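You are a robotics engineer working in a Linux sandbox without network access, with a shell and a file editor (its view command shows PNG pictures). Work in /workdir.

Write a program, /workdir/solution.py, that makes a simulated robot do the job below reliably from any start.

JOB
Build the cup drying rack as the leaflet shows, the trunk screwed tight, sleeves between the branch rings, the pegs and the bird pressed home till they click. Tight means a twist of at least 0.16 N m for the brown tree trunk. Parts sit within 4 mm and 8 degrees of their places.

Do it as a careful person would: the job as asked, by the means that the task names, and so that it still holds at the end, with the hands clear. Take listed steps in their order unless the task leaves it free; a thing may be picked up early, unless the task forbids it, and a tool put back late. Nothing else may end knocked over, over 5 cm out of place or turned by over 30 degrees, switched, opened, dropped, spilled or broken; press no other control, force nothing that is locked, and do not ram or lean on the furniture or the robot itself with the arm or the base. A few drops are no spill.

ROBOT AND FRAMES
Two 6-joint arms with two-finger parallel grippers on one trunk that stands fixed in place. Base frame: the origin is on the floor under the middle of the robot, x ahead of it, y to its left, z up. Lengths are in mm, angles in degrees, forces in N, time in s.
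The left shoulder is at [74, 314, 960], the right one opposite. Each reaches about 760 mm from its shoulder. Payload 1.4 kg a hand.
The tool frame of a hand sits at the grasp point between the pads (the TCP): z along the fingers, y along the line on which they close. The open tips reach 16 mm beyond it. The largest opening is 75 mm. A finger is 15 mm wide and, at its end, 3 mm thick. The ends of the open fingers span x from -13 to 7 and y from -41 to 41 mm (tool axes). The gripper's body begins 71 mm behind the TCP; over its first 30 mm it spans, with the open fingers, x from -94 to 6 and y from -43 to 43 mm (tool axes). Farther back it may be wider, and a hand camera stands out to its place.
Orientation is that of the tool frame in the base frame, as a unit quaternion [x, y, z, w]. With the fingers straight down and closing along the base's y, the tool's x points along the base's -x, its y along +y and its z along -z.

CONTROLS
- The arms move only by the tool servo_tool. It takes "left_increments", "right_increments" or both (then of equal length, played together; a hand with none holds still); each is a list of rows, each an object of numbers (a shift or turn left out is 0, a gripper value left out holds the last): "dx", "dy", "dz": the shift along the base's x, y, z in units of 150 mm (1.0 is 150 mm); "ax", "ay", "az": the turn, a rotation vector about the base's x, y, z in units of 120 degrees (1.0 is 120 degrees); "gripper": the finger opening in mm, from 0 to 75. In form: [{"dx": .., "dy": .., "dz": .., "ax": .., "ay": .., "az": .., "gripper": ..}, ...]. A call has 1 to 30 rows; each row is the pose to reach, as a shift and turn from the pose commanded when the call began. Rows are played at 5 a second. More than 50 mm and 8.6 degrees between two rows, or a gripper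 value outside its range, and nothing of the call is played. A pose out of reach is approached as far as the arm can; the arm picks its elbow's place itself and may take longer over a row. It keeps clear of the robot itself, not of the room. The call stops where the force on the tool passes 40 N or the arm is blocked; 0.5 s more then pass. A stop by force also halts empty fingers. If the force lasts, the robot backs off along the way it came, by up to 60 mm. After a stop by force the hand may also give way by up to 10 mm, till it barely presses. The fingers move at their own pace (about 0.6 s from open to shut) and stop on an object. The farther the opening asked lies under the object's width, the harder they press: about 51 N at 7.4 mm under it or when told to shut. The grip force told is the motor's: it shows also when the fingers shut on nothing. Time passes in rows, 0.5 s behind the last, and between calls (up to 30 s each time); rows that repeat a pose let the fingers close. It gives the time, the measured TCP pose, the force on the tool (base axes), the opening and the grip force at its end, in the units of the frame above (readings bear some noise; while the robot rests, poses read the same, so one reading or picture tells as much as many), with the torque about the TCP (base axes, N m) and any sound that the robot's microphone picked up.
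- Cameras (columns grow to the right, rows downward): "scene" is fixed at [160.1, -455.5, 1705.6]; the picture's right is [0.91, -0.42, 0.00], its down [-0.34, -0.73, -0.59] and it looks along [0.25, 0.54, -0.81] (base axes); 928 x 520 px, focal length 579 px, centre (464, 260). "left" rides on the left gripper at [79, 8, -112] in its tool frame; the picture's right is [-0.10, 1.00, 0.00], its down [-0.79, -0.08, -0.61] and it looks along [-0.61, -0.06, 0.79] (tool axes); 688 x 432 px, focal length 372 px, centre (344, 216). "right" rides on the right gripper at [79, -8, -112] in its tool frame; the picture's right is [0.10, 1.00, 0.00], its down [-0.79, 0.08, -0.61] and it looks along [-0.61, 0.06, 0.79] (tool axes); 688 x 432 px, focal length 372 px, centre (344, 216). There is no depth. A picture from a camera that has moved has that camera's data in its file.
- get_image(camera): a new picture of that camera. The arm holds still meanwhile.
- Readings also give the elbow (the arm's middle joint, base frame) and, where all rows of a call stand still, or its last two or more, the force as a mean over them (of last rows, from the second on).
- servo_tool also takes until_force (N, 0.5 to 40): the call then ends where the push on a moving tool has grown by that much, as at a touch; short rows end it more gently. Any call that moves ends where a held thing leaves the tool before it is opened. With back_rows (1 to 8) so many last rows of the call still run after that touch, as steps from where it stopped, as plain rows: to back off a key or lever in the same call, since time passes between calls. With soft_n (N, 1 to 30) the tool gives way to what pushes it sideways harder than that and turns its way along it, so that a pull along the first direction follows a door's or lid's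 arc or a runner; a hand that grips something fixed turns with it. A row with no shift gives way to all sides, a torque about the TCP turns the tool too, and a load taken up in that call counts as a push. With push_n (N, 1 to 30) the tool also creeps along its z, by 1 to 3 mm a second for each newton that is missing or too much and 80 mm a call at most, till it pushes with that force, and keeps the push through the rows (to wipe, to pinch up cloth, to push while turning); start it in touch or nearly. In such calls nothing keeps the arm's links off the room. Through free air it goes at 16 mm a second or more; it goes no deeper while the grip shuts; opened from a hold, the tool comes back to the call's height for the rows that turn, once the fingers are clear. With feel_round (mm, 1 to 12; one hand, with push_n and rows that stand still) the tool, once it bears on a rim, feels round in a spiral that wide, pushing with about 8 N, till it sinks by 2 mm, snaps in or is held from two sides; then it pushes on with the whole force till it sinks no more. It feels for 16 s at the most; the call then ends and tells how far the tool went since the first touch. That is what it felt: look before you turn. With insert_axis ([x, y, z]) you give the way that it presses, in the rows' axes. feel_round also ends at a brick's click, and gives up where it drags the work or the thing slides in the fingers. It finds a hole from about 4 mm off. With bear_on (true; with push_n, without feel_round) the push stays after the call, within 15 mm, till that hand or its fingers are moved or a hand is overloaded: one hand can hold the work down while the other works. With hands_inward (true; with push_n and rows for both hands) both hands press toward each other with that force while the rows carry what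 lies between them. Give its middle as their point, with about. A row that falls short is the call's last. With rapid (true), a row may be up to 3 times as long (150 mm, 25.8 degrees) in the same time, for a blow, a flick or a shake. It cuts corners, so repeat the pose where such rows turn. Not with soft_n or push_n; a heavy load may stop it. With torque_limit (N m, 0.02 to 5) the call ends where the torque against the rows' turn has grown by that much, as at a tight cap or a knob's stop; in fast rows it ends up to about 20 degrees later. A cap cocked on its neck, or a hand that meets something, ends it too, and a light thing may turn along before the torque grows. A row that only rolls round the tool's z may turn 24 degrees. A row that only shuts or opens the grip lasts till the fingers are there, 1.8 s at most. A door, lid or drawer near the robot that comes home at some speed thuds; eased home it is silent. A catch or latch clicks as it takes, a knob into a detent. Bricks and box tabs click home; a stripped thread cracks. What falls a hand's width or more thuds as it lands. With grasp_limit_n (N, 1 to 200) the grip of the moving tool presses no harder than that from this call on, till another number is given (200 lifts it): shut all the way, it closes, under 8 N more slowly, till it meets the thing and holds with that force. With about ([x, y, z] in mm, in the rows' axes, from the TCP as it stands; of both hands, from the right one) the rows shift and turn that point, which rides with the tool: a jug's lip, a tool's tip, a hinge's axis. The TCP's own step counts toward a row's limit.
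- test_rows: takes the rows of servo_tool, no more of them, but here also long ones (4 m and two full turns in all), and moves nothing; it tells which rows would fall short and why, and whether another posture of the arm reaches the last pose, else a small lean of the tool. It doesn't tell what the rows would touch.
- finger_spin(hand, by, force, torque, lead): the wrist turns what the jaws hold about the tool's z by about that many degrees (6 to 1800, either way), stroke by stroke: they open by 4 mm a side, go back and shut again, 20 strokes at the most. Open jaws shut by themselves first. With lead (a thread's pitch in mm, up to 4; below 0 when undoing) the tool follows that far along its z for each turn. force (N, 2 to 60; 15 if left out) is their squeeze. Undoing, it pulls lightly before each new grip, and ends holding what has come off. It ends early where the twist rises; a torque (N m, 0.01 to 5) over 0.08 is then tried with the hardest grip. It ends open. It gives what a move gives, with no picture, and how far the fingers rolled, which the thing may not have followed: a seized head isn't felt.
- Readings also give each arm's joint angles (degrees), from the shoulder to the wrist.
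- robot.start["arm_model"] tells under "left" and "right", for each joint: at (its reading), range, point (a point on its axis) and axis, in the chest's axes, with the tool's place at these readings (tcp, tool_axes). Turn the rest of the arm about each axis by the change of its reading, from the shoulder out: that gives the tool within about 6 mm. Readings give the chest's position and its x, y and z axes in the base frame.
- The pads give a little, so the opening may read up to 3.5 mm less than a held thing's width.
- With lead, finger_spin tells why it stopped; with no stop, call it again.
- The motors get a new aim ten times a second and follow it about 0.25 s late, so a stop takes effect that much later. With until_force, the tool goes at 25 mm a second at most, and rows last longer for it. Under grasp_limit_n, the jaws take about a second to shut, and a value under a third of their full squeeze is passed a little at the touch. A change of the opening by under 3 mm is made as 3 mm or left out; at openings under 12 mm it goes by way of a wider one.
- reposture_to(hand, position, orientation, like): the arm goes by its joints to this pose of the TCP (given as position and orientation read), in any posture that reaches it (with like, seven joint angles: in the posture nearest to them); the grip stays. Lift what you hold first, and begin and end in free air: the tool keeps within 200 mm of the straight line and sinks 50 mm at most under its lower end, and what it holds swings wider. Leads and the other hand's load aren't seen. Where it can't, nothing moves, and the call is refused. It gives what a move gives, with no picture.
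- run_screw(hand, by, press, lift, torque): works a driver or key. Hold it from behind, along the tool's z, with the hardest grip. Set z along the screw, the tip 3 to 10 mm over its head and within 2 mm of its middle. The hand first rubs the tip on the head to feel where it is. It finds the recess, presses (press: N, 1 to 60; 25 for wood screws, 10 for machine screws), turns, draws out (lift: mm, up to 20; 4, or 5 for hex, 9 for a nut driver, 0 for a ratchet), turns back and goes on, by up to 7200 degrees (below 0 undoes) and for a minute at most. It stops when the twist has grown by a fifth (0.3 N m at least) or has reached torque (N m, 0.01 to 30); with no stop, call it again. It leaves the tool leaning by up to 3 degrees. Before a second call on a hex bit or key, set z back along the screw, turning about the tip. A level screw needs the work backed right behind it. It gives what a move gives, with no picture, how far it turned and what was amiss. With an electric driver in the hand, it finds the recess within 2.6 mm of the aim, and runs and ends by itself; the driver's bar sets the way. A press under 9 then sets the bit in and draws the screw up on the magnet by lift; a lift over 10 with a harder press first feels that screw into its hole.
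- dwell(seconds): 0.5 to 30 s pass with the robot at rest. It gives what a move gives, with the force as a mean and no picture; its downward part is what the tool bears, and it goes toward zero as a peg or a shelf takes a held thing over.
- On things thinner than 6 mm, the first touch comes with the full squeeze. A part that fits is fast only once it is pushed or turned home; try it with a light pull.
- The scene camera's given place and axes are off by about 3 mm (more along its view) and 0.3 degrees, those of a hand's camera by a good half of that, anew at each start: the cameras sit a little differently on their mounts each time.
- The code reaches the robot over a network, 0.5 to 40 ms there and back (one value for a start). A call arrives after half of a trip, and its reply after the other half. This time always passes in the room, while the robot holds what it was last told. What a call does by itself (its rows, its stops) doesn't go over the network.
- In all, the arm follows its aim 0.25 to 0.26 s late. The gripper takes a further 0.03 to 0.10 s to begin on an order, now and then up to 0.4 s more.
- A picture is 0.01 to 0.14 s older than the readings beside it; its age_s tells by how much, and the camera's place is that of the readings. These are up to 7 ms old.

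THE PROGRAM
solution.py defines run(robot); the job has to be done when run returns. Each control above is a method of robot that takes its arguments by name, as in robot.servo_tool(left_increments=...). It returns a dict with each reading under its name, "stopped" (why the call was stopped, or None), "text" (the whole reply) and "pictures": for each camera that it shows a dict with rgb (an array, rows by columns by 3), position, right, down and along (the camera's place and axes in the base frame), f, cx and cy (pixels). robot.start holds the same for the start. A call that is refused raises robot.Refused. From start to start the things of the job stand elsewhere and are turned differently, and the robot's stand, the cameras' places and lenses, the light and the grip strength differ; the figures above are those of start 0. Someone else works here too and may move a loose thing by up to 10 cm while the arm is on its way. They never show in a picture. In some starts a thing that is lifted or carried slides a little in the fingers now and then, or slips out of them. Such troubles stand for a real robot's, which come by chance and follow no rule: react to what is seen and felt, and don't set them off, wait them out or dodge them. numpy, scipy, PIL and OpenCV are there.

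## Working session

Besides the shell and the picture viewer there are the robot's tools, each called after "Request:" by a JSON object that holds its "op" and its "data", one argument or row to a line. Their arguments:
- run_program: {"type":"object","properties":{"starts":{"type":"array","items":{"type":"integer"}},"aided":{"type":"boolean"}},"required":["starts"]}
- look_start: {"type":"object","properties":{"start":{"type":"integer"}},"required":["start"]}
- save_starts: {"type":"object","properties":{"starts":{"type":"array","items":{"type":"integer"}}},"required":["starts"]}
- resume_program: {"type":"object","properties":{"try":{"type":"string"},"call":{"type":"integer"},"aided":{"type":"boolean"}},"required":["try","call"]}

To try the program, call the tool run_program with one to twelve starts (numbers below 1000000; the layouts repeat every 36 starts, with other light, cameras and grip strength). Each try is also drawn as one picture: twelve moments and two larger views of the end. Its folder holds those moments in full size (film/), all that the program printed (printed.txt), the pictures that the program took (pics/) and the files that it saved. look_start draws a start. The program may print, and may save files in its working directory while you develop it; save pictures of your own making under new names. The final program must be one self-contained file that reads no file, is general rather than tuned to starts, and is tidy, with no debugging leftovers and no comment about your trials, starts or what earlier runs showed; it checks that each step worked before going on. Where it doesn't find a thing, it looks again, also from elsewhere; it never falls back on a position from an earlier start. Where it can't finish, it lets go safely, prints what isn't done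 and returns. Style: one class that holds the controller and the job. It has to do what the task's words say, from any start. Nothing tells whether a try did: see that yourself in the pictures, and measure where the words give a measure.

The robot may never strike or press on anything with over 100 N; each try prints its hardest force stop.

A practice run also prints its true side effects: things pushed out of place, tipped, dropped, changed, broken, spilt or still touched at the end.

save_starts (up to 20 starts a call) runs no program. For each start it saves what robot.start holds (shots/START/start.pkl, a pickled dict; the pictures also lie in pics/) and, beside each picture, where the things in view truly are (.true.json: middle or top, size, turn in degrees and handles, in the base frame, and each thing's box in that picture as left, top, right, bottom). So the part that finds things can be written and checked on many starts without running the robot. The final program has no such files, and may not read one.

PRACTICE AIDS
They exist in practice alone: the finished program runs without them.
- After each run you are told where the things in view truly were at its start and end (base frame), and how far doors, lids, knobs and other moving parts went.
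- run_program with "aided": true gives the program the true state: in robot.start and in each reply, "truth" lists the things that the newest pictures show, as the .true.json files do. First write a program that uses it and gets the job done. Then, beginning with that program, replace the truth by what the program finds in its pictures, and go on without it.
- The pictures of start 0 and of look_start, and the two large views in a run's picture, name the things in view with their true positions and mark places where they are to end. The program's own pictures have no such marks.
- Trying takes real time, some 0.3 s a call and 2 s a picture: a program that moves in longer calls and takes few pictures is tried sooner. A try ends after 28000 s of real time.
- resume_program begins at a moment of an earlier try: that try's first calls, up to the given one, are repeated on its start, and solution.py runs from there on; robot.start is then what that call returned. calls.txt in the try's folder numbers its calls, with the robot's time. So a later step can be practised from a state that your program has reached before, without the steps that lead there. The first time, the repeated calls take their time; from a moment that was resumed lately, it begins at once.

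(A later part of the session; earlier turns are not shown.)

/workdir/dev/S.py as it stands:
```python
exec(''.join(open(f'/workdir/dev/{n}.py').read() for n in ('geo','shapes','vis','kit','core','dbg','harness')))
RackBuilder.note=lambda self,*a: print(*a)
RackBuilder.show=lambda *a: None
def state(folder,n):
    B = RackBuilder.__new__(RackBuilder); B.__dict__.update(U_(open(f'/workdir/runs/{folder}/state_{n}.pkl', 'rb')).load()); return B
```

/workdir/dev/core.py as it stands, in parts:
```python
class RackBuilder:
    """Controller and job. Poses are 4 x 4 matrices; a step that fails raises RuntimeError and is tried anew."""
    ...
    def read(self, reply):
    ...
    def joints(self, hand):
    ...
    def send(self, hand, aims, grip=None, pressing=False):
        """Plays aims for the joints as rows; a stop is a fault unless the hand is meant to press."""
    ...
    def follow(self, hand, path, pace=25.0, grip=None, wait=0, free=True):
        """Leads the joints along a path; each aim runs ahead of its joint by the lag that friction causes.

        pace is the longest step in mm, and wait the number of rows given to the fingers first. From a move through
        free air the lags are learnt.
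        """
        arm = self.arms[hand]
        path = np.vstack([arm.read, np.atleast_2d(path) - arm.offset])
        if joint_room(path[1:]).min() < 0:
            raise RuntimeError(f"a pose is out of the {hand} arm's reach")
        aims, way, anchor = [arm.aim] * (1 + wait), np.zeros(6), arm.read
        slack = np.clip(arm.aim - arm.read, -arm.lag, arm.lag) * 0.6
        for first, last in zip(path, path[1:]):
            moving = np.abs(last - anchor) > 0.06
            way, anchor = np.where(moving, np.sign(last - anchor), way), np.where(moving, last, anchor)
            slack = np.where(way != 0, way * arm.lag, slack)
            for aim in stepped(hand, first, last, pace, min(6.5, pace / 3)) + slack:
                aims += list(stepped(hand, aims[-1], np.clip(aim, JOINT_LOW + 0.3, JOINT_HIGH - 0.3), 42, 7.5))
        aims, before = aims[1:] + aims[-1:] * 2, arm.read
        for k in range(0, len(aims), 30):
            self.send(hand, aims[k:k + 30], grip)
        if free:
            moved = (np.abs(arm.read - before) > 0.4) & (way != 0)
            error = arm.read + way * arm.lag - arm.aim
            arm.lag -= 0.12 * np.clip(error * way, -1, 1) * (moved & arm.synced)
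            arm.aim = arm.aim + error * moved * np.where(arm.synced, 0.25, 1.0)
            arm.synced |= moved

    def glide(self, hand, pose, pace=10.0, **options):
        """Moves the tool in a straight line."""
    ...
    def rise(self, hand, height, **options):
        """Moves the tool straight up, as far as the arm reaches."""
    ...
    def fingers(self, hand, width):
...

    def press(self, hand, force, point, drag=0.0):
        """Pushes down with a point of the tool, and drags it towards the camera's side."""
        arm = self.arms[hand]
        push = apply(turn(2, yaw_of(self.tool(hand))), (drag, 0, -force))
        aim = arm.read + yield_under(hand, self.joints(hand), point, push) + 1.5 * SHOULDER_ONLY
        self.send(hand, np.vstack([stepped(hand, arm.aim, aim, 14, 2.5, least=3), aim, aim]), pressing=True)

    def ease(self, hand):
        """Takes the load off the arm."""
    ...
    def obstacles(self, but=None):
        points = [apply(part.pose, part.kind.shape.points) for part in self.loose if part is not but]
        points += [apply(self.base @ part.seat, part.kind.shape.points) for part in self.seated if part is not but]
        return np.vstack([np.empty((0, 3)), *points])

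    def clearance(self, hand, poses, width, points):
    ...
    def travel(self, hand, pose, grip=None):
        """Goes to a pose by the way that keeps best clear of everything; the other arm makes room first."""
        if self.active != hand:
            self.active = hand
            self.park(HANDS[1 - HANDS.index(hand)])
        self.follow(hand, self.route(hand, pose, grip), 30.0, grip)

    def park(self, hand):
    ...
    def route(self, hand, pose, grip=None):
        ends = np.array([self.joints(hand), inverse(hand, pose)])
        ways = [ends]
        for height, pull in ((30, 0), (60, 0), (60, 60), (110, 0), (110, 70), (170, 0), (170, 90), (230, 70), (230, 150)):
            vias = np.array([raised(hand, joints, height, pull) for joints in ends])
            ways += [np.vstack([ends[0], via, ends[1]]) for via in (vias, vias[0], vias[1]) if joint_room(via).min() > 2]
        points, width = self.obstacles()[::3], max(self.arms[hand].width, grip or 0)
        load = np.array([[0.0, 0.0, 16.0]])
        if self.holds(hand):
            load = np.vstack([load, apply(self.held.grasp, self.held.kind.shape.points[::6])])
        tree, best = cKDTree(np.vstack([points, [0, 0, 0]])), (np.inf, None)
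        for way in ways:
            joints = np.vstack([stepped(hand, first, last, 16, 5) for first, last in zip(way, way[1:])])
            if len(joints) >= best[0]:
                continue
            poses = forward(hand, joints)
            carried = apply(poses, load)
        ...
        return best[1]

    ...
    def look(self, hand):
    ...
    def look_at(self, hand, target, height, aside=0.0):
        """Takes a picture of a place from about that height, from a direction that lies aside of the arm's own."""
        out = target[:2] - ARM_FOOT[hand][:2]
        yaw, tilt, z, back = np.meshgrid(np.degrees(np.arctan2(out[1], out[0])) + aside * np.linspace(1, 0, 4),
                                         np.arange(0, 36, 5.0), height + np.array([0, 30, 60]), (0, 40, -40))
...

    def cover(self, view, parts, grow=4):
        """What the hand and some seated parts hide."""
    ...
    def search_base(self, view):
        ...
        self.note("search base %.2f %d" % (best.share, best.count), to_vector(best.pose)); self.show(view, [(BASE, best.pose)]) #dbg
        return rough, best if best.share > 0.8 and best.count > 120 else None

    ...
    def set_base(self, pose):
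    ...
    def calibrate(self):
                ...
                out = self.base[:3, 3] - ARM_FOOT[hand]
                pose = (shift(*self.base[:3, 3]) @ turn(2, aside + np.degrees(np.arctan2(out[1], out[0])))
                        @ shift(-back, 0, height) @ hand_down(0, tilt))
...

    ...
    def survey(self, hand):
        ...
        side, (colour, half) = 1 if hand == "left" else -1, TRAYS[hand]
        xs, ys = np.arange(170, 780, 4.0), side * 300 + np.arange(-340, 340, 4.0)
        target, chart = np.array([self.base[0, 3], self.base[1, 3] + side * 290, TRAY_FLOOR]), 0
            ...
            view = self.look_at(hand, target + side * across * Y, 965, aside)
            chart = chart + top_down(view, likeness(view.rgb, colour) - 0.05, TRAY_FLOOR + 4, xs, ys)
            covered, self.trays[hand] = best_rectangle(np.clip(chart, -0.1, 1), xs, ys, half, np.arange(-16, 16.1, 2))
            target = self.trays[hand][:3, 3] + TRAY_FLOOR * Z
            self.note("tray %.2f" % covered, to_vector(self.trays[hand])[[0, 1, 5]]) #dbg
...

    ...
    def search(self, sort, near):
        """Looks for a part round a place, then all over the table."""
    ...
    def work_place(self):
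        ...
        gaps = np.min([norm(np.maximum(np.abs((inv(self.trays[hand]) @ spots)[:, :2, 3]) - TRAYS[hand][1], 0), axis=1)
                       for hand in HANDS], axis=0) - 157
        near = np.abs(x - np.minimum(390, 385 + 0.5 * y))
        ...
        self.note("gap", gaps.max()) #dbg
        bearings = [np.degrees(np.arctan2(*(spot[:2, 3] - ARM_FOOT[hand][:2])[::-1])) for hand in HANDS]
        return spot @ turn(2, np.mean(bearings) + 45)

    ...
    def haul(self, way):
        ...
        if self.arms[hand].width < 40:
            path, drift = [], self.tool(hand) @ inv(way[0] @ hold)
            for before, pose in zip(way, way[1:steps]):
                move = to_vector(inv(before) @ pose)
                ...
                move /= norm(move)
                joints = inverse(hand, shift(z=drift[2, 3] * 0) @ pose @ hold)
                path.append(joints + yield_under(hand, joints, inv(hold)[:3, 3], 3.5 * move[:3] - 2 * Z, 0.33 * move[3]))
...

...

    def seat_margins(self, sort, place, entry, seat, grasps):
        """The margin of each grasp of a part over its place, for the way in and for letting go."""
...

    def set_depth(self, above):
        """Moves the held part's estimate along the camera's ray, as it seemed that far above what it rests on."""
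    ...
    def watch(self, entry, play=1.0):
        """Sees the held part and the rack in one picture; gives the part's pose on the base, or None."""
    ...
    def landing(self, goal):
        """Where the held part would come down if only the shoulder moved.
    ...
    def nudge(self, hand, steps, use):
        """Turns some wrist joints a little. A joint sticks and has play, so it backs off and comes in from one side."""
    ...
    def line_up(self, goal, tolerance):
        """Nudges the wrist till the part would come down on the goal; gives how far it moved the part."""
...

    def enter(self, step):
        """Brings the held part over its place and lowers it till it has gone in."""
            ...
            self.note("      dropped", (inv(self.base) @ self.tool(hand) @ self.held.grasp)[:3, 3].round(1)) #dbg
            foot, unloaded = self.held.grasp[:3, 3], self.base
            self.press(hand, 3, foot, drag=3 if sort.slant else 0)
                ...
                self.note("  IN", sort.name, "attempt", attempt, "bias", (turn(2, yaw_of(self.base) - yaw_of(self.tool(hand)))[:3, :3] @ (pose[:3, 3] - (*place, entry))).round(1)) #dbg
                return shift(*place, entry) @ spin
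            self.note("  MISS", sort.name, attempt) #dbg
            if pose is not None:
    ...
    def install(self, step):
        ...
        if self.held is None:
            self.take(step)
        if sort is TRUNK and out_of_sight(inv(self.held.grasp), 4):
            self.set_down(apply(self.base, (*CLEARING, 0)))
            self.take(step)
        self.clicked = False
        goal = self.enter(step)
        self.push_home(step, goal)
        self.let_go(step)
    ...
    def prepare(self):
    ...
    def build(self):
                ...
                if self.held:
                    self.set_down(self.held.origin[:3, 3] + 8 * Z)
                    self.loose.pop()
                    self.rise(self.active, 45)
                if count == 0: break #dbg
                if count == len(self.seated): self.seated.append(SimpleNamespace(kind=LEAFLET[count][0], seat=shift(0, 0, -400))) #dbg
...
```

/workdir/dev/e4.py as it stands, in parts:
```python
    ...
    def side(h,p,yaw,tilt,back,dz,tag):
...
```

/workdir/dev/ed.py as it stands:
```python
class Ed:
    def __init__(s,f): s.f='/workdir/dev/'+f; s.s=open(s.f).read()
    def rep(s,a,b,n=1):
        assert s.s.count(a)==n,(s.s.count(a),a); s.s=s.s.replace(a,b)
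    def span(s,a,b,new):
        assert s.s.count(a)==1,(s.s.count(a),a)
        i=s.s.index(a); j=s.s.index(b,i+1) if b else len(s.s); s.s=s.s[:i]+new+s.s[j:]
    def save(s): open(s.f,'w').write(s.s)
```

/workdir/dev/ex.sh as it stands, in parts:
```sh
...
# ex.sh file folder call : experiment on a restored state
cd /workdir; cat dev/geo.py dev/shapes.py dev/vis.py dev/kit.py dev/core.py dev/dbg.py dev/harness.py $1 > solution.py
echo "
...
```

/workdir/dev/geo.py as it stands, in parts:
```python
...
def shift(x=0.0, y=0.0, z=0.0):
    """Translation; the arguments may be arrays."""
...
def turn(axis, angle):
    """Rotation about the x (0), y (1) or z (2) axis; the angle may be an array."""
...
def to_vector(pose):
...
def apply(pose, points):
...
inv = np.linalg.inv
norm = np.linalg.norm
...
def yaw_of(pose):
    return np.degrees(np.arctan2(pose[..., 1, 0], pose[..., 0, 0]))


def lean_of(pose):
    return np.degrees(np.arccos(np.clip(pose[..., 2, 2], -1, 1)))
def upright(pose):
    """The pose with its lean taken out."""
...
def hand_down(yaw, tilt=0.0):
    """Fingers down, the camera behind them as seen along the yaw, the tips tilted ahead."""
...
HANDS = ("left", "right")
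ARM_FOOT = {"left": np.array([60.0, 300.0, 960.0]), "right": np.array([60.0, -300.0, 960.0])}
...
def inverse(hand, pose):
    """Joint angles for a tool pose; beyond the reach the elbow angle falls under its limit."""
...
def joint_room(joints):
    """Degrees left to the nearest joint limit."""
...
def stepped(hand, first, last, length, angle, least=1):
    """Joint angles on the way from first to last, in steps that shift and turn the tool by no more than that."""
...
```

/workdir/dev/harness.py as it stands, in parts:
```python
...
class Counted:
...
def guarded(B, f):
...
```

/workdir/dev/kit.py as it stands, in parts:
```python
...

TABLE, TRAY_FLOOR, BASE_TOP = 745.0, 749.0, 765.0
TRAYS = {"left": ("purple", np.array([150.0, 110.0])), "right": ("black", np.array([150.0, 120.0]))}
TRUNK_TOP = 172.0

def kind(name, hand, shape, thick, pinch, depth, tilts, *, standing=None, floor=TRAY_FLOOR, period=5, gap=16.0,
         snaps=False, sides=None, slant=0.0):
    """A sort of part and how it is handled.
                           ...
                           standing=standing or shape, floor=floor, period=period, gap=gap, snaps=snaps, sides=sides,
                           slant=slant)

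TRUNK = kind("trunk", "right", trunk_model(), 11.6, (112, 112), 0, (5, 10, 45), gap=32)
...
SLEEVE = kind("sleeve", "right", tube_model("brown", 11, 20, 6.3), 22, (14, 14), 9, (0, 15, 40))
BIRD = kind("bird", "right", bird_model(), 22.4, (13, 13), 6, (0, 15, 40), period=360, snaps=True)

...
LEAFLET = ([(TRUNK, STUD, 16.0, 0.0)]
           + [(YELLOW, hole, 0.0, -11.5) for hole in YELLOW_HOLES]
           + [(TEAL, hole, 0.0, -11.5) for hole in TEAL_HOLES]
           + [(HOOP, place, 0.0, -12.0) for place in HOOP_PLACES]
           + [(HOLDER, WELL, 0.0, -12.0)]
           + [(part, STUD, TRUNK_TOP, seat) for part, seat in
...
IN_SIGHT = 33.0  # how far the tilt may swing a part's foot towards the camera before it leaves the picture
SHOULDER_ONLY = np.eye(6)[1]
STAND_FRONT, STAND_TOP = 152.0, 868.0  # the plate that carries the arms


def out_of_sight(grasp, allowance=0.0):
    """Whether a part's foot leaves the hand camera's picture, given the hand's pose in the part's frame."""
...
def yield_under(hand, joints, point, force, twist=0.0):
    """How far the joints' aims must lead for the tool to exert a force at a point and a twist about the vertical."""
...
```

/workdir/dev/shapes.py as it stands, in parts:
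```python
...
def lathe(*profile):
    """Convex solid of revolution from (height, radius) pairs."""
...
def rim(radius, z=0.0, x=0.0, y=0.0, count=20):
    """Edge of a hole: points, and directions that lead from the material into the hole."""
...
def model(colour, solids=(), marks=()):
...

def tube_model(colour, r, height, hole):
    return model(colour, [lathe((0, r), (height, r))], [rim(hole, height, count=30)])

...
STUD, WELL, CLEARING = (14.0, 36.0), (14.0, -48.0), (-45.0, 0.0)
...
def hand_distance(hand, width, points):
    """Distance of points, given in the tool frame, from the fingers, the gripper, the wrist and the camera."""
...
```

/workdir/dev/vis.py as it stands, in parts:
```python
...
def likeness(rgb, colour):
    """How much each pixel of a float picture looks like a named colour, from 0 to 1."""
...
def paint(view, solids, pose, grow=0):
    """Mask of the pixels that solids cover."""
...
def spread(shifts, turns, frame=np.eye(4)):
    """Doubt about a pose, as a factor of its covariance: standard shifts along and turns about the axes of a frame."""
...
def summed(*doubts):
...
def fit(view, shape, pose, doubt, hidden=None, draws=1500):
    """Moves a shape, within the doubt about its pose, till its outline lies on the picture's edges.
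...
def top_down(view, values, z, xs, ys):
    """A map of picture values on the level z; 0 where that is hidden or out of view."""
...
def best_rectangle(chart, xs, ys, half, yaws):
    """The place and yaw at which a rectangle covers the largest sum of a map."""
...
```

```bash
cd /workdir/dev; cat > /tmp/e.py <<'EOF'
exec(open('/workdir/dev/ed.py').read())
e=Ed('kit.py')
e.rep('''TABLE, TRAY_FLOOR, BASE_TOP = 745.0, 749.0, 765.0
TRAYS = {"left": ("purple", np.array([150.0, 110.0])), "right": ("black", np.array([150.0, 120.0]))}
''','''TABLE, TRAY_FLOOR, TRAY_RIM, BASE_TOP = 745.0, 749.0, 762.0, 765.0
TRAYS = {"left": ("purple", np.array([146.0, 108.5])), "right": ("black", np.array([146.0, 118.5]))}
''')
e.rep("snaps=False, sides=None, slant=0.0):","snaps=False, sides=None, slant=0.0, higher=0.0):")
e.rep("                           slant=slant)","                           slant=slant, higher=higher)")
e.rep("period=360, snaps=True)","period=360, snaps=True, higher=13.0)")
e.rep("STAND_FRONT, STAND_TOP = 152.0, 868.0","STAND_FRONT, STAND_TOP = 166.0, 868.0")
e.rep('''def out_of_sight(''','''def tray_rim(hand):
    """Points along the rim of a hand's tray."""
    corners = (TRAYS[hand][1] - 3) * np.array([(1, 1), (-1, 1), (-1, -1), (1, -1)])
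    flat = np.linspace(corners, np.roll(corners, 1, axis=0), 60).reshape(-1, 2)
    return np.vstack([np.column_stack([flat, np.full(len(flat), z)]) for z in (TRAY_RIM - 6, TRAY_RIM)])


def out_of_sight(''')
e.save()
e=Ed('shapes.py')
e.rep('''    return model(colour, [lathe((0, r), (height, r))], [rim(hole, height, count=30)])''',
'''    return model(colour, [lathe((0, r - edge), (edge, r), (height - edge, r), (height, r - edge))], [rim(hole, height, count=30)])''')
e.rep("def tube_model(colour, r, height, hole):","def tube_model(colour, r, height, hole, edge=0.7):")
e.save()
e=Ed('core.py')
e.rep("if joint_room(path[1:]).min() < 0:","if joint_room(path[1:]).min() < -5:")
e.rep("if joint_room(via).min() > 2]","if joint_room(via).min() > 5]")
e.rep('''            self.active = hand
            self.park(HANDS[1 - HANDS.index(hand)])
''','''            self.park(HANDS[1 - HANDS.index(hand)])
            self.active = hand
''')
e.rep('''        return np.vstack([np.empty((0, 3)), *points])
''','''        points += [apply(tray, tray_rim(hand)) for hand, tray in self.trays.items()]
        return np.vstack([np.empty((0, 3)), *points])
''')
e.rep("best if best.share > 0.8 and best.count > 120 else None","best if best.share > 0.8 and best.count > 120 or best.share > 0.93 and best.count > 55 else None")
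e.rep("xs, ys = np.arange(170, 780, 4.0), side * 300 + np.arange(-340, 340, 4.0)","xs, ys = np.arange(150, 780, 3.0), side * 300 + np.arange(-340, 340, 3.0)")
e.rep('''            chart = chart + top_down(view, likeness(view.rgb, colour) - 0.05, TRAY_FLOOR + 4, xs, ys)
            covered, self.trays[hand] = best_rectangle(np.clip(chart, -0.1, 1), xs, ys, half, np.arange(-16, 16.1, 2))
''','''            chart = chart + top_down(view, likeness(view.rgb, colour) - 0.15, TRAY_RIM - 1, xs, ys)
            covered, self.trays[hand] = best_rectangle(np.clip(chart, -0.3, 1), xs, ys, half, np.arange(-16, 16.1, 1))
''')
e.rep("axis=0) - 157","axis=0) - 160")
e.rep("            path, drift = [], self.tool(hand) @ inv(way[0] @ hold)\n","            path = []\n")
e.rep("inverse(hand, shift(z=drift[2, 3] * 0) @ pose @ hold)","inverse(hand, pose @ hold)")
e.span('''    def seat_margins(self''','''    def set_depth(self''','''    def rate(self, sort, frame, grasps, opening, points, lifts):
        """The margins of grasps of a part that stands in a frame, and how much they are worth."""
        margins = self.margin(sort.hand, frame @ grasps, opening, points, lifts, max(lifts))
        strain = np.abs(inverse(sort.hand, frame @ grasps)[..., 4:]).sum(-1)
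        return margins, np.minimum(margins, 4) + 0.15 * np.minimum(margins, 10) - 0.006 * strain

    def rate_seat(self, step, grasps):
        """Rates grasps of a part over its place, for the way in and for letting go."""
        sort, place, entry, seat = step
        low = max(seat, entry - 30)
        return self.rate(sort, self.base @ shift(*place, low), grasps, sort.thick + 9, self.obstacles(), (0, 15, entry + 25 - low))

    def plan_grasp(self, part, step, rest=None):
        """The hand's pose on a part, in the part's frame, that suits both where it stands and where it goes.

        It goes to the step's place, or else to a resting pose. Gives the grasp, its worth and its margin.
        """
        sort = part.kind
        least, best, most = sort.tilts
        higher, tilt, yaw = np.meshgrid(np.unique([0.0, sort.higher * (rest is not None)]), np.arange(least, most + 1, 5.0),
                                        np.arange(0, 360, 5.0), indexing="ij")
        pinch = np.clip(IN_SIGHT / np.sin(np.radians(tilt + 0.1)), *sort.pinch)
        grasps = shift(z=pinch + higher) @ hand_down(yaw, tilt) @ shift(z=-sort.depth)
        own = sort.shape.points[norm(sort.shape.points[:, :2], axis=1) > sort.thick / 2 + 4.5]
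        room = hand_distance(sort.hand, sort.thick, apply(inv(grasps), own)).min(-1, initial=9)
        fits = np.isin(yaw, sort.sides) if sort.sides else room > 0.5
        here, there = np.full((2, 2) + yaw.shape, -50.0)
        here[:, fits] = self.rate(sort, part.pose, grasps[fits], sort.thick + sort.gap, self.obstacles(part), (0, 20, 45))
        there[:, fits] = (self.rate_seat(step, grasps[fits]) if rest is None else
                          self.rate(sort, rest, grasps[fits], sort.thick + sort.gap, self.obstacles(part), (0, 30)))
        turns = there.reshape(there.shape[:-1] + (-1, sort.period // 5))
        there = np.broadcast_to(turns.max(-2, keepdims=True), turns.shape).reshape(there.shape)
        blind = out_of_sight(grasps) * (rest is None)
        worth = here[1] + there[1] - 0.05 * np.abs(tilt - best) - 1.5 * blind - 0.1 * higher
        if not sort.sides:
            worth += 0.4 * np.minimum(room, 4)
        best = np.unravel_index(worth.argmax(), worth.shape)
        return grasps[best], worth[best], -1.0 if blind[best] and sort is TRUNK else min(here[0][best], there[0][best])

    def better_place(self, part, step):
        """A pose in the open from which a part can be taken as its place needs."""
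        sort, foot = part.kind, ARM_FOOT[part.kind.hand]
        if sort is TRUNK:
            return self.base @ shift(*CLEARING)
        x, y = (grid.ravel() for grid in np.meshgrid(np.arange(-110, 111, 10.0), np.arange(-80, 81, 10.0)))
        spots = apply(self.trays[sort.hand], np.column_stack([x, y, np.full(len(x), TRAY_FLOOR)]))
        free = cKDTree(self.obstacles(part)[:, :2]).query(spots[:, :2])[0]
        spot = spots[np.argmax(np.minimum(free, 60) - 0.1 * np.abs(norm((spots - foot)[:, :2], axis=1) - 400))]
        swing = bearing(spot - foot) - bearing(apply(self.base, (*step[1], 0)) - foot)
        return shift(*spot) @ turn(2, yaw_of(self.base) + swing)

    def fetch(self, step):
        """Takes a part for a step. One that can't be held as its place needs is first stood somewhere better."""
        sort = step[0]
        if not any(part.kind is sort for part in self.loose):
            self.search(sort, self.trays[sort.hand][:3, 3])
        plans = [(*self.plan_grasp(part, step), part) for part in self.loose if part.kind is sort]
        if not plans:
            raise RuntimeError(f"no {sort.name} was found")
        grasp, worth, margin, part = max(plans, key=lambda plan: plan[1])
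        self.note("plan", sort.name, part.pose[:3, 3].round(), "worth %.1f margin %.1f" % (worth, margin)) #dbg
        if margin < 2 and sort.hand == "right":
            rest = self.better_place(part, step)
            self.take(part, self.plan_grasp(part, step, rest)[0])
            part = self.set_down(rest)
            grasp = self.plan_grasp(part, step)[0]
        self.take(part, grasp)

    def take(self, part, grasp):
        """Picks up a part and measures how it lies in the fingers."""
        sort = part.kind
        hand, arm = sort.hand, self.arms[sort.hand]
        self.note("take", sort.name, part.pose[:3, 3].round(), "tilt %.0f z %.0f" % (180 - lean_of(grasp), grasp[2, 3]), inverse(hand, part.pose @ grasp).round()) #dbg
        self.travel(hand, shift(z=40) @ part.pose @ grasp, grip=sort.thick + sort.gap)
        view = self.look(hand)
        found = fit(view, sort.standing, part.pose, spread((4, 4, 1.2), (0.6, 0.6, min(4, sort.period / 30))), draws=3000)
        self.note("  seen %.2f/%d" % (found.share, found.count), to_vector(inv(part.pose) @ found.pose).round(1)); self.show(view, [(sort.standing, found.pose)]) #dbg
        if found.share < 0.65 or found.count < 30:
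            self.loose = [other for other in self.loose if other is not part]
            self.search(sort, part.pose[:3, 3])
            raise RuntimeError(f"the {sort.name} was not where it had been")
        part.pose = found.pose
        self.glide(hand, shift(z=12) @ part.pose @ grasp)
        self.glide(hand, part.pose @ grasp, 5)
        tool = self.tool(hand)
        self.fingers(hand, 0)
        self.note("  grip %.1f" % arm.width, "off", to_vector(inv(part.pose @ grasp) @ tool).round(1), "moved", to_vector(inv(tool) @ self.tool(hand))[:3].round(1)) #dbg
        if not sort.thick - 4 < arm.width < sort.thick + 2.5:
            self.fingers(hand, sort.thick + sort.gap)
            self.rise(hand, 45)
            raise RuntimeError(f"the fingers missed the {sort.name}")
        self.loose = [other for other in self.loose if other is not part]
        self.held = SimpleNamespace(kind=sort, hand=hand, grasp=inv(tool) @ part.pose, origin=part.pose, share=0.0)
        self.held.grasp[1, 3] -= apply(self.held.grasp, grasp[2, 3] * Z)[1]
        self.held.doubt = summed(found.doubt, spread((0.5, 1.5, 0.5), (1.2, 0.5, 1.5), inv(self.held.grasp)))
        self.held.prior, self.held.bias = self.held.grasp, np.zeros(3)
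        self.rise(hand, 18, pace=5)
        self.rise(hand, 22)
        self.see_held(self.look(hand))
        self.note("  lifted", self.text2); self.show(self.view, self.items2) #dbg

    def set_down(self, rest):
        """Stands the held part on a level place and lets go of it."""
        held, sort, hand = self.held, self.held.kind, self.held.hand
        grasps = turn(2, np.arange(0, 360, sort.period)) @ inv(held.grasp)
        pose = rest @ grasps[self.rate(sort, rest, grasps, sort.thick + sort.gap, self.obstacles(), (0, 30))[1].argmax()]
        self.travel(hand, shift(z=25) @ pose)
        self.glide(hand, shift(z=8) @ pose)
        self.glide(hand, shift(z=-4) @ pose, 3, free=False)
        self.ease(hand)
        part = SimpleNamespace(kind=sort, pose=upright(self.tool(hand) @ held.grasp), worth=0.5)
        self.note("  set down", part.pose[:3, 3].round(1), rest[:3, 3].round(1)) #dbg
        part.pose[2, 3] = rest[2, 3]
        self.fingers(hand, sort.thick + sort.gap)
        self.held = None
        self.loose.append(part)
        if sort is not TRUNK:
            self.rise(hand, 35)
        return part

    def see_held(self, view):
        """Measures anew how the part lies in the fingers; it may have slid between the pads. Gives what it hides."""
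        held, shape = self.held, self.held.kind.shape
        if self.arms[held.hand].width < held.kind.thick - 4.5:
            raise RuntimeError(f"the {held.kind.name} slipped out")
        pads, pose = inv(held.prior), view.tool @ held.prior
        hidden = self.cover(view, [part for part in self.seated if norm((self.base @ part.seat - view.pose)[:2, 3])
                                   < norm((pose - view.pose)[:2, 3]) - 12])
        sunk = shape.points[apply(inv(self.base) @ pose, shape.points)[:, 2] < -1]
        if len(sunk):
            hidden |= paint(view, [sunk], pose, 2)
        found = first = fit(view, shape, pose, held.doubt, hidden)
        play = summed(spread((1.2, 0.5, 1.2), (0.5, 1.5, 1), pads), spread(0, (0, 0, 1.5)))
        self.text2 = "held %.2f/%d" % (found.share, found.count) #dbg
        for spin in (0, -8, 8, -16, 16, -24, 24) if held.kind.period % 180 or held.kind is BIRD else (0,):
            if found.share > 0.72 or spin and held.kind.period == 5:
                break
            doubt = summed(spread((4, 0.7, 4), (0.7, 5, 1), pads), spread(0, (0, 0, 3)))
            slid = fit(view, shape, fit(view, shape, pose @ turn(2, spin), doubt, hidden, draws=4000).pose, play, hidden)
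            self.text2 += " w%.2f" % slid.share #dbg
            if slid.share > max(first.share + 0.22, found.share, 0.5) and slid.count > first.count:
                found = slid
        if found is not first:
            held.prior, held.doubt = inv(view.tool) @ found.pose, play
            self.text2 += " SLID" #dbg
        self.text2 += " by %s sw %.1f" % (to_vector(inv(view.tool @ held.grasp) @ found.pose).round(1), found.swell); self.items2 = [(shape, found.pose)]; self.view = view #dbg
        if found.share > 0.4:
            held.grasp = shift(*held.bias) @ inv(view.tool) @ found.pose
        return paint(view, shape.solids, view.tool @ held.grasp, 3)

''')
e.span('''    def enter(self, step):''','''            foot, unloaded =''','''    def approach(self, step):
        """Brings the held part near its place; gives the pose on the base at which it is to enter."""
        sort, place, entry, seat = step
        hand = sort.hand
        spins = turn(2, np.arange(0, 360, sort.period))
        margins, worth = self.rate_seat(step, spins @ inv(self.held.grasp))
        goal = shift(*place, entry) @ spins[worth.argmax()]
        tool = self.base @ goal @ inv(self.held.grasp)
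        self.note("  enter margin %.1f" % margins[worth.argmax()], inverse(hand, tool).round()) #dbg
        self.set_base(self.base)
        # From a little behind, the camera sees more of the base.
        firsts = shift(*apply(turn(2, yaw_of(tool)), np.outer((40, 20, 0), X)).T) @ shift(z=28) @ tool
        load = apply(firsts @ self.held.grasp, sort.shape.points[::4])
        gaps = cKDTree(self.obstacles()).query(load)[0].min(1)
        gaps = np.minimum(gaps - 5, self.margin(hand, firsts, sort.thick, self.obstacles()))
        self.travel(hand, firsts[np.argmax(np.append(gaps[:-1], 9) > 8) if entry < TRUNK_TOP else -1])
        if self.watch(entry, 3) is None:
            raise RuntimeError("the base was not where it had been")
        return goal

    def land(self, goal, aside):
        """Lines the held part up over a pose on the base, or aside of it, and lowers it with the shoulder alone."""
        hand, arm, slant, entry = self.held.hand, self.arms[self.held.hand], self.held.kind.slant, goal[2, 3]
        back = turn(2, yaw_of(inv(self.held.grasp)))
        goal = goal @ back @ shift(aside[0] - slant / 2, aside[1]) @ turn(1, slant) @ inv(back)
        for height, pace in ((15, 10), (8, 4)):
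            self.glide(hand, self.base @ shift(z=height) @ goal @ inv(self.held.grasp), pace)
        arm.rest = arm.read + 0.25 * np.clip(arm.aim - arm.read, -arm.lag, arm.lag)
        self.trace = [] #dbg
        self.nudge(hand, self.landing(self.base @ goal)[1], np.arange(6) > 2)
        for _ in range(3):
            if self.watch(entry, 1.5) is None:
                raise RuntimeError("the base was lost from sight")
            if self.line_up(self.base @ goal, 0.55) < 3:
                break
        drop = self.landing(self.base @ goal)[2] + arm.read[1] - arm.rest[1]
        dips = [0, 1.0, *np.linspace(1.2, 2.5 + drop, 6), 2.5 + drop]
        self.send(hand, arm.rest + np.outer(dips, SHOULDER_ONLY))
        self.note("      dropped", (inv(self.base) @ self.tool(hand) @ self.held.grasp)[:3, 3].round(1)) #dbg

    def enter(self, step, goal):
        """Lands the held part on its place till it has gone in."""
        sort, place, entry, seat = step
        hand = sort.hand
        for attempt, aside in enumerate([(0, 0)] * 4 + [(1.3, 0), (-1.3, 0), (0, 1.3), (0, -1.3), (2.6, 0), (-2.6, 0)]):
            self.land(goal, aside)
''')
e.rep("                return shift(*place, entry) @ spin\n","                return\n")
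e.rep('''            self.take(step)
        if sort is TRUNK and out_of_sight(inv(self.held.grasp), 4):
            self.set_down(apply(self.base, (*CLEARING, 0)))
            self.take(step)
        self.clicked = False
        goal = self.enter(step)
''','''            self.fetch(step)
        self.clicked = False
        goal = self.approach(step)
        self.enter(step, goal)
''')
e.rep("self.set_down(self.held.origin[:3, 3] + 8 * Z)\n                    self.loose.pop()\n                    self.rise(self.active, 45)\n","self.set_down(shift(z=4) @ upright(self.held.origin))\n")
e.rep('''        out = target[:2] - ARM_FOOT[hand][:2]
        yaw, tilt, z, back = np.meshgrid(np.degrees(np.arctan2(out[1], out[0])) + aside''','''        yaw, tilt, z, back = np.meshgrid(bearing(target - ARM_FOOT[hand]) + aside''')
e.rep("aside + np.degrees(np.arctan2(out[1], out[0])))","aside + bearing(out))")
e.rep("bearings = [np.degrees(np.arctan2(*(spot[:2, 3] - ARM_FOOT[hand][:2])[::-1])) for hand in HANDS]","bearings = [bearing(spot[:3, 3] - ARM_FOOT[hand]) for hand in HANDS]")
e.rep('''    def press(self, hand, force, point, drag=0.0):
        """Pushes down with a point of the tool, and drags it towards the camera's side."""
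        arm = self.arms[hand]
        push = apply(turn(2, yaw_of(self.tool(hand))), (drag, 0, -force))
        aim = arm.read + yield_under(hand, self.joints(hand), point, push) + 1.5 * SHOULDER_ONLY
        self.send(hand, np.vstack([stepped(hand, arm.aim, aim, 14, 2.5, least=3), aim, aim]), pressing=True)
''','''    def press(self, hand, force, point, drag=0.0, shake=0.0):
        """Pushes down with a point of the tool; it may also drag it towards the camera's side and shake it across."""
        arm = self.arms[hand]
        across = (0, 0, 1, 1, -1, -1, 1, 1, -1, -1, 0, 0) if shake else (0, 0)
        pushes = apply(turn(2, yaw_of(self.tool(hand))), [(drag, shake * side, -force) for side in across])
        aims = [arm.read + yield_under(hand, self.joints(hand), point, push) + 1.5 * SHOULDER_ONLY for push in pushes]
        rows = list(stepped(hand, arm.aim, aims[0], 14, 2.5, least=3))
        for aim in aims:
            rows += list(stepped(hand, rows[-1], aim, 42, 7.5))
        self.send(hand, rows[:30], pressing=True)
''')
e.save()
e=Ed('geo.py')
e.rep('''def lean_of(''','''def bearing(way):
    return np.degrees(np.arctan2(way[..., 1], way[..., 0]))


def lean_of(''')
e.rep("    return np.degrees(np.arctan2(pose[..., 1, 0], pose[..., 0, 0]))\n","    return bearing(pose[..., 0])\n")
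e.save()
EOF
python3 /tmp/e.py; cat > /workdir/dev/fx.sh <<'EOF'
#!/bin/bash
# fx.sh file : experiment from a fresh start
cd /workdir; cat dev/geo.py dev/shapes.py dev/vis.py dev/kit.py dev/core.py dev/dbg.py dev/harness.py $1 > solution.py
echo "
def run(robot):
    B = RackBuilder(Counted(robot)); guarded(B, lambda: exp(B))" >> solution.py
python3 -c "exec(open('/workdir/solution.py').read())"
EOF
chmod +x fx.sh; cat > e21.py <<'EOF'

def exp(B):
    B.prepare()
    step = LEAFLET[13]; sort, place, entry, seat = step; h = sort.hand
    B.fetch(step); goal = B.approach(step); foot = B.held.grasp[:3, 3]
    def at(): return (inv(B.base) @ B.tool(h) @ B.held.grasp)[:3, 3] - (*place, 0)
    for aside in ((0, 0), (0, 1.5), (-2, -1.5), (2, 0), (-3, 2.5)):
        for name, seq in (('old', ((3, 3, 0), (4, 0, 0), (6, 0, 0))), ('d4s', ((2.5, 4, 2.5), (5, 2, 2.5), (6, 0, 0))), ('d3s', ((2, 3, 2), (4, 2, 2), (6, 0, 0))), ('feel', None)):
            B.land(goal, aside); out = [at()]; b0 = B.base
            if seq:
                for f, d, s in seq:
                    B.press(h, f, foot, d, s); out.append(at())
            else:
                B.ease(h)
                B.read(B.robot.servo_tool(**{h + '_increments': [{}] * 5}, push_n=8, feel_round=4, insert_axis=[0, 0, -1])); out.append(at())
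                B.arms[h].aim = B.arms[h].read.copy(); B.arms[h].synced[:] = False
            B.note('RES', name, aside, *[o.round(1) for o in out])
            B.ease(h); B.rise(h, 18, pace=5); B.base_doubt = None; B.watch(entry, 4); B.note('  base moved', to_vector(inv(b0) @ B.base).round(1))
EOF
./fx.sh dev/e21.py; cd ..; cat > /tmp/t.py <<'EOF'
exec(open('/workdir/dev/S.py').read())
for f,n,ks in (('036_start19',886,(18,19)),('036_start16',717,(19,)),('036_start14',847,(19,)),('036_start7',744,(19,)),('036_start4',535,(15,))):
  B=state(f,n)
  for k in ks:
    step=LEAFLET[k]
    for part in [p for p in B.loose if p.kind is step[0]]:
        t=time.time(); g,w,m=B.plan_grasp(part,step); print(f,part.kind.name,'%.1f %.1f tilt %.0f'%(w,m,180-lean_of(g)),inverse('right',part.pose@g).round(),'%.1fs'%(time.time()-t))
        if m<2:
            r=B.better_place(part,step); g,w,m=B.plan_grasp(part,step,r); print('   via',to_vector(r).round(),'%.1f %.1f tilt %.0f z %.0f'%(w,m,180-lean_of(g),g[2,3]),inverse('right',part.pose@g).round(),inverse('right',r@g).round())
            part.pose=r; print('   then',B.plan_grasp(part,step)[1:])
EOF
python3 /tmp/t.py
```

```text
036_start19 pink ring 9.2 8.4 tilt 35 [ -5.  60.  65.  57. -35. -92.] 0.2s
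036_start19 bird 1.2 -1.6 tilt 40 [   1.   46.   94.   60.  -35. -122.] 0.2s
   via [ 454. -227.  749.    0.    0.   12.] 8.5 4.1 tilt 10 z 32 [  14.   33.  109.   41.  -10. -108.] [ 9. 40. 97. 35.  5. 32.]
   then (np.float64(11.350724590082105), np.float64(8.584613362704047))
036_start16 bird 8.9 3.2 tilt 5 [ -22.   13.  145.   23.   -5. -100.] 0.3s
036_start14 bird 3.1 2.3 tilt 40 [ 32.  34. 116.  43.  38. 112.] 0.2s
036_start7 bird -0.0 -1.1 tilt 40 [ 32.  28. 128.  43.  36. 121.] 0.2s
   via [ 449. -210.  749.    0.    0.    4.] 9.5 13.5 tilt 15 z 32 [ 16.  12. 141.  19.  13.  58.] [ 13.  39.  99.  39. -15. -76.]
   then (np.float64(9.598634162720643), np.float64(2.704638197235569))
036_start4 sleeve 11.7 8.9 tilt 20 [-15.  14. 143.  13.  17.  59.] 0.6s
036_start4 sleeve 12.0 8.9 tilt 20 [ -5.  11. 147.   3.   8.  24.] 0.6s
```

```bash
cd /workdir/dev; cat > /tmp/e.py <<'EOF'
exec(open('/workdir/dev/ed.py').read())
e=Ed('core.py')
e.rep("- 0.1 * higher","- 0.25 * higher")
e.rep('''    def rate(self, sort, frame, grasps, opening, points, lifts):
        """The margins of grasps of a part that stands in a frame, and how much they are worth."""
        margins = self.margin(sort.hand, frame @ grasps, opening, points, lifts, max(lifts))
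''','''    def rate(self, sort, frame, grasps, opening, points, lifts):
        """The margins of grasps of a part that stands in a frame, and how much they are worth."""
        margins = np.minimum(self.margin(sort.hand, frame @ grasps, opening, points, lifts, max(lifts)),
                             self.margin(sort.hand, frame @ grasps, sort.thick + 2, points))
''')
e.save()
EOF
python3 /tmp/e.py; ./fx.sh dev/e21.py
```

```text
(no output)
```

Request:
{"op": "run_program", "data": {
  "starts": [14,19,4,6,8]
}}

```text
start 14: the program ran to its end; ended at 727 s after 434 calls; force stops 0; side effects: dryer cup is still touched; picture: runs/037_start14/film.png
truly, at the start (base frame, mm): green rack base middle [459.0, 124.0, 763.0], turned 105.0 degrees; white plate hoop middle [406.0, 460.0, 784.0], turned -90.0 degrees; white plate hoop middle [406.0, 420.0, 784.0], turned -90.0 degrees; white plate hoop middle [406.0, 380.0, 784.0], turned -90.0 degrees; white plate hoop middle [406.0, 340.0, 784.0], turned -90.0 degrees; blue spoon holder middle [367.0, -96.0, 775.0], turned 89.0 degrees; large green branch ring middle [562.0, -115.0, 762.0], turned 89.0 degrees; brown trunk sleeve middle [412.0, -202.0, 759.0], turned 89.0 degrees; medium orange branch ring middle [460.0, -108.0, 762.0], turned 89.0 degrees; brown trunk sleeve middle [411.0, -257.0, 759.0], turned 89.0 degrees; small pink branch ring middle [477.0, -209.0, 762.0], turned -144.0 degrees; short yellow peg middle [526.0, 475.0, 780.0], turned 90.0 degrees; short yellow peg middle [526.0, 425.0, 780.0], turned 90.0 degrees; short yellow peg middle [526.0, 375.0, 780.0], turned 90.0 degrees; short yellow peg middle [526.0, 325.0, 780.0], turned 90.0 degrees; tall teal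 peg middle [576.0, 475.0, 803.0], turned 90.0 degrees
truly, at the end (base frame, mm): green rack base middle [404.0, 104.0, 763.0], turned 58.0 degrees; white plate hoop middle [406.0, 460.0, 784.0], turned -90.0 degrees; white plate hoop middle [406.0, 420.0, 784.0], turned -90.0 degrees; white plate hoop middle [406.0, 380.0, 784.0], turned -90.0 degrees; white plate hoop middle [406.0, 340.0, 784.0], turned -90.0 degrees; blue spoon holder middle [443.0, 73.0, 791.0], turned 98.0 degrees; large green branch ring middle [561.0, -116.0, 762.0], turned 89.0 degrees; brown trunk sleeve middle [412.0, -204.0, 759.0], turned 89.0 degrees; medium orange branch ring middle [459.0, -109.0, 762.0], turned 89.0 degrees; brown trunk sleeve middle [411.0, -259.0, 759.0], turned 89.0 degrees; short yellow peg middle [526.0, 475.0, 780.0], turned 90.0 degrees; short yellow peg middle [526.0, 425.0, 780.0], turned 90.0 degrees; short yellow peg middle [526.0, 375.0, 780.0], turned 90.0 degrees; short yellow peg middle [526.0, 325.0, 780.0], turned 90.0 degrees; tall teal peg middle [576.0, 475.0, 803.0], turned 90.0 degrees; tall teal peg middle [576.0, 425.0, 803.0], turned 90.0 degrees
CRASH 434 Refused('row 3 steps farther than a row can; nothing moved')
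seated 0 calls 434 real 802

start 19: the program ran to its end; ended at 854 s after 516 calls; force stops 0; side effects: dryer cup is still touched; picture: runs/037_start19/film.png
truly, at the start (base frame, mm): green rack base middle [520.0, 53.0, 763.0], turned -2.0 degrees; white plate hoop middle [463.0, 434.0, 784.0], turned -97.0 degrees; white plate hoop middle [458.0, 395.0, 784.0], turned -97.0 degrees; blue spoon holder middle [425.0, -135.0, 775.0], turned 88.0 degrees; large green branch ring middle [619.0, -158.0, 762.0], turned 88.0 degrees; brown trunk sleeve middle [468.0, -242.0, 759.0], turned 88.0 degrees; medium orange branch ring middle [517.0, -149.0, 762.0], turned 88.0 degrees; brown trunk sleeve middle [466.0, -297.0, 759.0], turned 88.0 degrees; small pink branch ring middle [537.0, -270.0, 762.0], turned 88.0 degrees; short yellow peg middle [584.0, 435.0, 780.0], turned 83.0 degrees; short yellow peg middle [578.0, 385.0, 780.0], turned 83.0 degrees; short yellow peg middle [572.0, 336.0, 780.0], turned 83.0 degrees; short yellow peg middle [566.0, 286.0, 780.0], turned 83.0 degrees; tall teal peg middle [633.0, 429.0, 803.0], turned 83.0 degrees; tall teal peg middle [627.0, 380.0, 803.0], turned 83.0 degrees; tall teal peg middle [622.0, 330.0, 803.0], turned 83.0 degrees
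truly, at the end (base frame, mm): green rack base middle [431.0, 63.0, 763.0], turned 44.0 degrees; white plate hoop middle [463.0, 434.0, 784.0], turned -97.0 degrees; white plate hoop middle [458.0, 395.0, 784.0], turned -97.0 degrees; white plate hoop middle [453.0, 355.0, 784.0], turned -97.0 degrees; white plate hoop middle [449.0, 315.0, 784.0], turned -97.0 degrees; blue spoon holder middle [472.0, 36.0, 787.0], turned 93.0 degrees; large green branch ring middle [619.0, -158.0, 762.0], turned 88.0 degrees; brown trunk sleeve middle [468.0, -243.0, 759.0], turned 88.0 degrees; brown trunk sleeve middle [466.0, -298.0, 759.0], turned 88.0 degrees; short yellow peg middle [584.0, 435.0, 780.0], turned 83.0 degrees; short yellow peg middle [578.0, 385.0, 780.0], turned 83.0 degrees; short yellow peg middle [572.0, 336.0, 780.0], turned 83.0 degrees; short yellow peg middle [566.0, 286.0, 780.0], turned 83.0 degrees; tall teal peg middle [633.0, 429.0, 803.0], turned 83.0 degrees; tall teal peg middle [627.0, 380.0, 803.0], turned 83.0 degrees; tall teal peg middle [622.0, 330.0, 803.0], turned 83.0 degrees
seated 0 calls 516 real 891

start 4: the program ran to its end; ended at 155 s after 72 calls; force stops 0; side effects: none; picture: runs/037_start4/film.png
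truly, at the start (base frame, mm): green rack base middle [360.0, 2.0, 763.0], turned -2.0 degrees; white plate hoop middle [309.0, 336.0, 784.0], turned -98.0 degrees; white plate hoop middle [304.0, 297.0, 784.0], turned -98.0 degrees; white plate hoop middle [298.0, 257.0, 784.0], turned -98.0 degrees; white plate hoop middle [292.0, 217.0, 784.0], turned -98.0 degrees; blue spoon holder middle [278.0, -214.0, 775.0], turned 80.0 degrees; large green branch ring middle [469.0, -283.0, 762.0], turned 178.0 degrees; brown trunk sleeve middle [306.0, -326.0, 759.0], turned 80.0 degrees; medium orange branch ring middle [368.0, -241.0, 762.0], turned 80.0 degrees; brown trunk sleeve middle [296.0, -380.0, 759.0], turned 80.0 degrees; small pink branch ring middle [370.0, -363.0, 762.0], turned 80.0 degrees; short yellow peg middle [430.0, 333.0, 780.0], turned 82.0 degrees; short yellow peg middle [423.0, 284.0, 780.0], turned 82.0 degrees; short yellow peg middle [416.0, 235.0, 780.0], turned 82.0 degrees; short yellow peg middle [408.0, 185.0, 780.0], turned 82.0 degrees; tall teal peg middle [480.0, 326.0, 803.0], turned 82.0 degrees
truly, at the end (base frame, mm): green rack base middle [360.0, 2.0, 763.0], turned -2.0 degrees; white plate hoop middle [309.0, 336.0, 784.0], turned -98.0 degrees; white plate hoop middle [304.0, 297.0, 784.0], turned -98.0 degrees; white plate hoop middle [298.0, 257.0, 784.0], turned -98.0 degrees; white plate hoop middle [292.0, 217.0, 784.0], turned -98.0 degrees; blue spoon holder middle [278.0, -214.0, 775.0], turned 80.0 degrees; large green branch ring middle [469.0, -283.0, 762.0], turned 178.0 degrees; brown trunk sleeve middle [306.0, -326.0, 759.0], turned 80.0 degrees; medium orange branch ring middle [368.0, -241.0,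 762.0], turned 80.0 degrees; brown trunk sleeve middle [296.0, -380.0, 759.0], turned 80.0 degrees; small pink branch ring middle [370.0, -363.0, 762.0], turned 80.0 degrees; short yellow peg middle [430.0, 333.0, 780.0], turned 82.0 degrees; short yellow peg middle [423.0, 284.0, 780.0], turned 82.0 degrees; short yellow peg middle [416.0, 235.0, 780.0], turned 82.0 degrees; short yellow peg middle [408.0, 185.0, 780.0], turned 82.0 degrees; tall teal peg middle [480.0, 326.0, 803.0], turned 82.0 degrees
CRASH 72 RuntimeError('the left arm stopped short (out of reach)')
seated 0 calls 72 real 148

start 6: the program ran to its end; ended at 747 s after 442 calls; force stops 0; side effects: dryer cup is still touched; picture: runs/037_start6/film.png
truly, at the start (base frame, mm): green rack base middle [418.0, 62.0, 763.0], turned 25.0 degrees; white plate hoop middle [347.0, 398.0, 784.0], turned -89.0 degrees; white plate hoop middle [348.0, 358.0, 784.0], turned -89.0 degrees; white plate hoop middle [348.0, 318.0, 784.0], turned -89.0 degrees; white plate hoop middle [349.0, 278.0, 784.0], turned -89.0 degrees; blue spoon holder middle [305.0, -149.0, 775.0], turned 88.0 degrees; large green branch ring middle [499.0, -170.0, 762.0], turned 88.0 degrees; brown trunk sleeve middle [348.0, -255.0, 759.0], turned 88.0 degrees; medium orange branch ring middle [397.0, -162.0, 762.0], turned 88.0 degrees; brown trunk sleeve middle [361.0, -314.0, 759.0], turned -32.0 degrees; small pink branch ring middle [420.0, -297.0, 762.0], turned -81.0 degrees; short yellow peg middle [467.0, 415.0, 780.0], turned 91.0 degrees; short yellow peg middle [468.0, 365.0, 780.0], turned 91.0 degrees; short yellow peg middle [468.0, 315.0, 780.0], turned 91.0 degrees; short yellow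 peg middle [469.0, 265.0, 780.0], turned 91.0 degrees; tall teal peg middle [517.0, 415.0, 803.0], turned 91.0 degrees
truly, at the end (base frame, mm): green rack base middle [391.0, 60.0, 763.0], turned 46.0 degrees; white plate hoop middle [347.0, 398.0, 784.0], turned -89.0 degrees; white plate hoop middle [348.0, 358.0, 784.0], turned -89.0 degrees; white plate hoop middle [348.0, 318.0, 784.0], turned -89.0 degrees; white plate hoop middle [349.0, 278.0, 784.0], turned -89.0 degrees; blue spoon holder middle [434.0, 33.0, 787.0], turned 98.0 degrees; large green branch ring middle [499.0, -170.0, 762.0], turned 88.0 degrees; brown trunk sleeve middle [348.0, -255.0, 759.0], turned 88.0 degrees; medium orange branch ring middle [397.0, -162.0, 762.0], turned 88.0 degrees; brown trunk sleeve middle [361.0, -314.0, 759.0], turned -32.0 degrees; small pink branch ring middle [420.0, -297.0, 762.0], turned -81.0 degrees; short yellow peg middle [467.0, 415.0, 780.0], turned 91.0 degrees; short yellow peg middle [468.0, 365.0, 780.0], turned 91.0 degrees; short yellow peg middle [468.0, 315.0, 780.0], turned 91.0 degrees; short yellow peg middle [469.0, 265.0, 780.0], turned 91.0 degrees; tall teal peg middle [517.0, 415.0, 803.0], turned 91.0 degrees
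seated 0 calls 442 real 739

start 8: the program ran to its end; ended at 733 s after 431 calls; force stops 0; side effects: dryer cup is still touched; picture: runs/037_start8/film.png
truly, at the start (base frame, mm): green rack base middle [488.0, 10.0, 763.0], turned -171.0 degrees; white plate hoop middle [394.0, 361.0, 784.0], turned -92.0 degrees; white plate hoop middle [393.0, 321.0, 784.0], turned -92.0 degrees; white plate hoop middle [391.0, 281.0, 784.0], turned -92.0 degrees; white plate hoop middle [390.0, 241.0, 784.0], turned -92.0 degrees; blue spoon holder middle [344.0, -188.0, 775.0], turned 90.0 degrees; large green branch ring middle [539.0, -201.0, 762.0], turned 90.0 degrees; brown trunk sleeve middle [392.0, -292.0, 759.0], turned 90.0 degrees; medium orange branch ring middle [437.0, -197.0, 762.0], turned 90.0 degrees; brown trunk sleeve middle [382.0, -335.0, 759.0], turned 10.0 degrees; small pink branch ring middle [462.0, -317.0, 762.0], turned 90.0 degrees; short yellow peg middle [515.0, 372.0, 780.0], turned 88.0 degrees; short yellow peg middle [513.0, 322.0, 780.0], turned 88.0 degrees; short yellow peg middle [511.0, 272.0, 780.0], turned 88.0 degrees; short yellow peg middle [510.0, 222.0, 780.0], turned 88.0 degrees; tall teal peg middle [565.0, 370.0, 803.0], turned 88.0 degrees
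truly, at the end (base frame, mm): green rack base middle [379.0, 18.0, 763.0], turned 48.0 degrees; white plate hoop middle [394.0, 361.0, 784.0], turned -92.0 degrees; white plate hoop middle [393.0, 321.0, 784.0], turned -92.0 degrees; white plate hoop middle [391.0, 281.0, 784.0], turned -92.0 degrees; white plate hoop middle [390.0, 241.0, 784.0], turned -92.0 degrees; blue spoon holder middle [423.0, -6.0, 789.0], turned 112.0 degrees; large green branch ring middle [539.0, -201.0, 762.0], turned 90.0 degrees; brown trunk sleeve middle [392.0, -292.0, 759.0], turned 90.0 degrees; medium orange branch ring middle [437.0, -197.0, 762.0], turned 90.0 degrees; brown trunk sleeve middle [382.0, -335.0, 759.0], turned 10.0 degrees; small pink branch ring middle [462.0, -317.0, 762.0], turned 90.0 degrees; short yellow peg middle [515.0, 372.0, 780.0], turned 88.0 degrees; short yellow peg middle [513.0, 322.0, 780.0], turned 88.0 degrees; short yellow peg middle [511.0, 272.0, 780.0], turned 88.0 degrees; short yellow peg middle [510.0, 222.0, 780.0], turned 88.0 degrees; tall teal peg middle [565.0, 370.0, 803.0], turned 88.0 degrees
seated 0 calls 431 real 727
```

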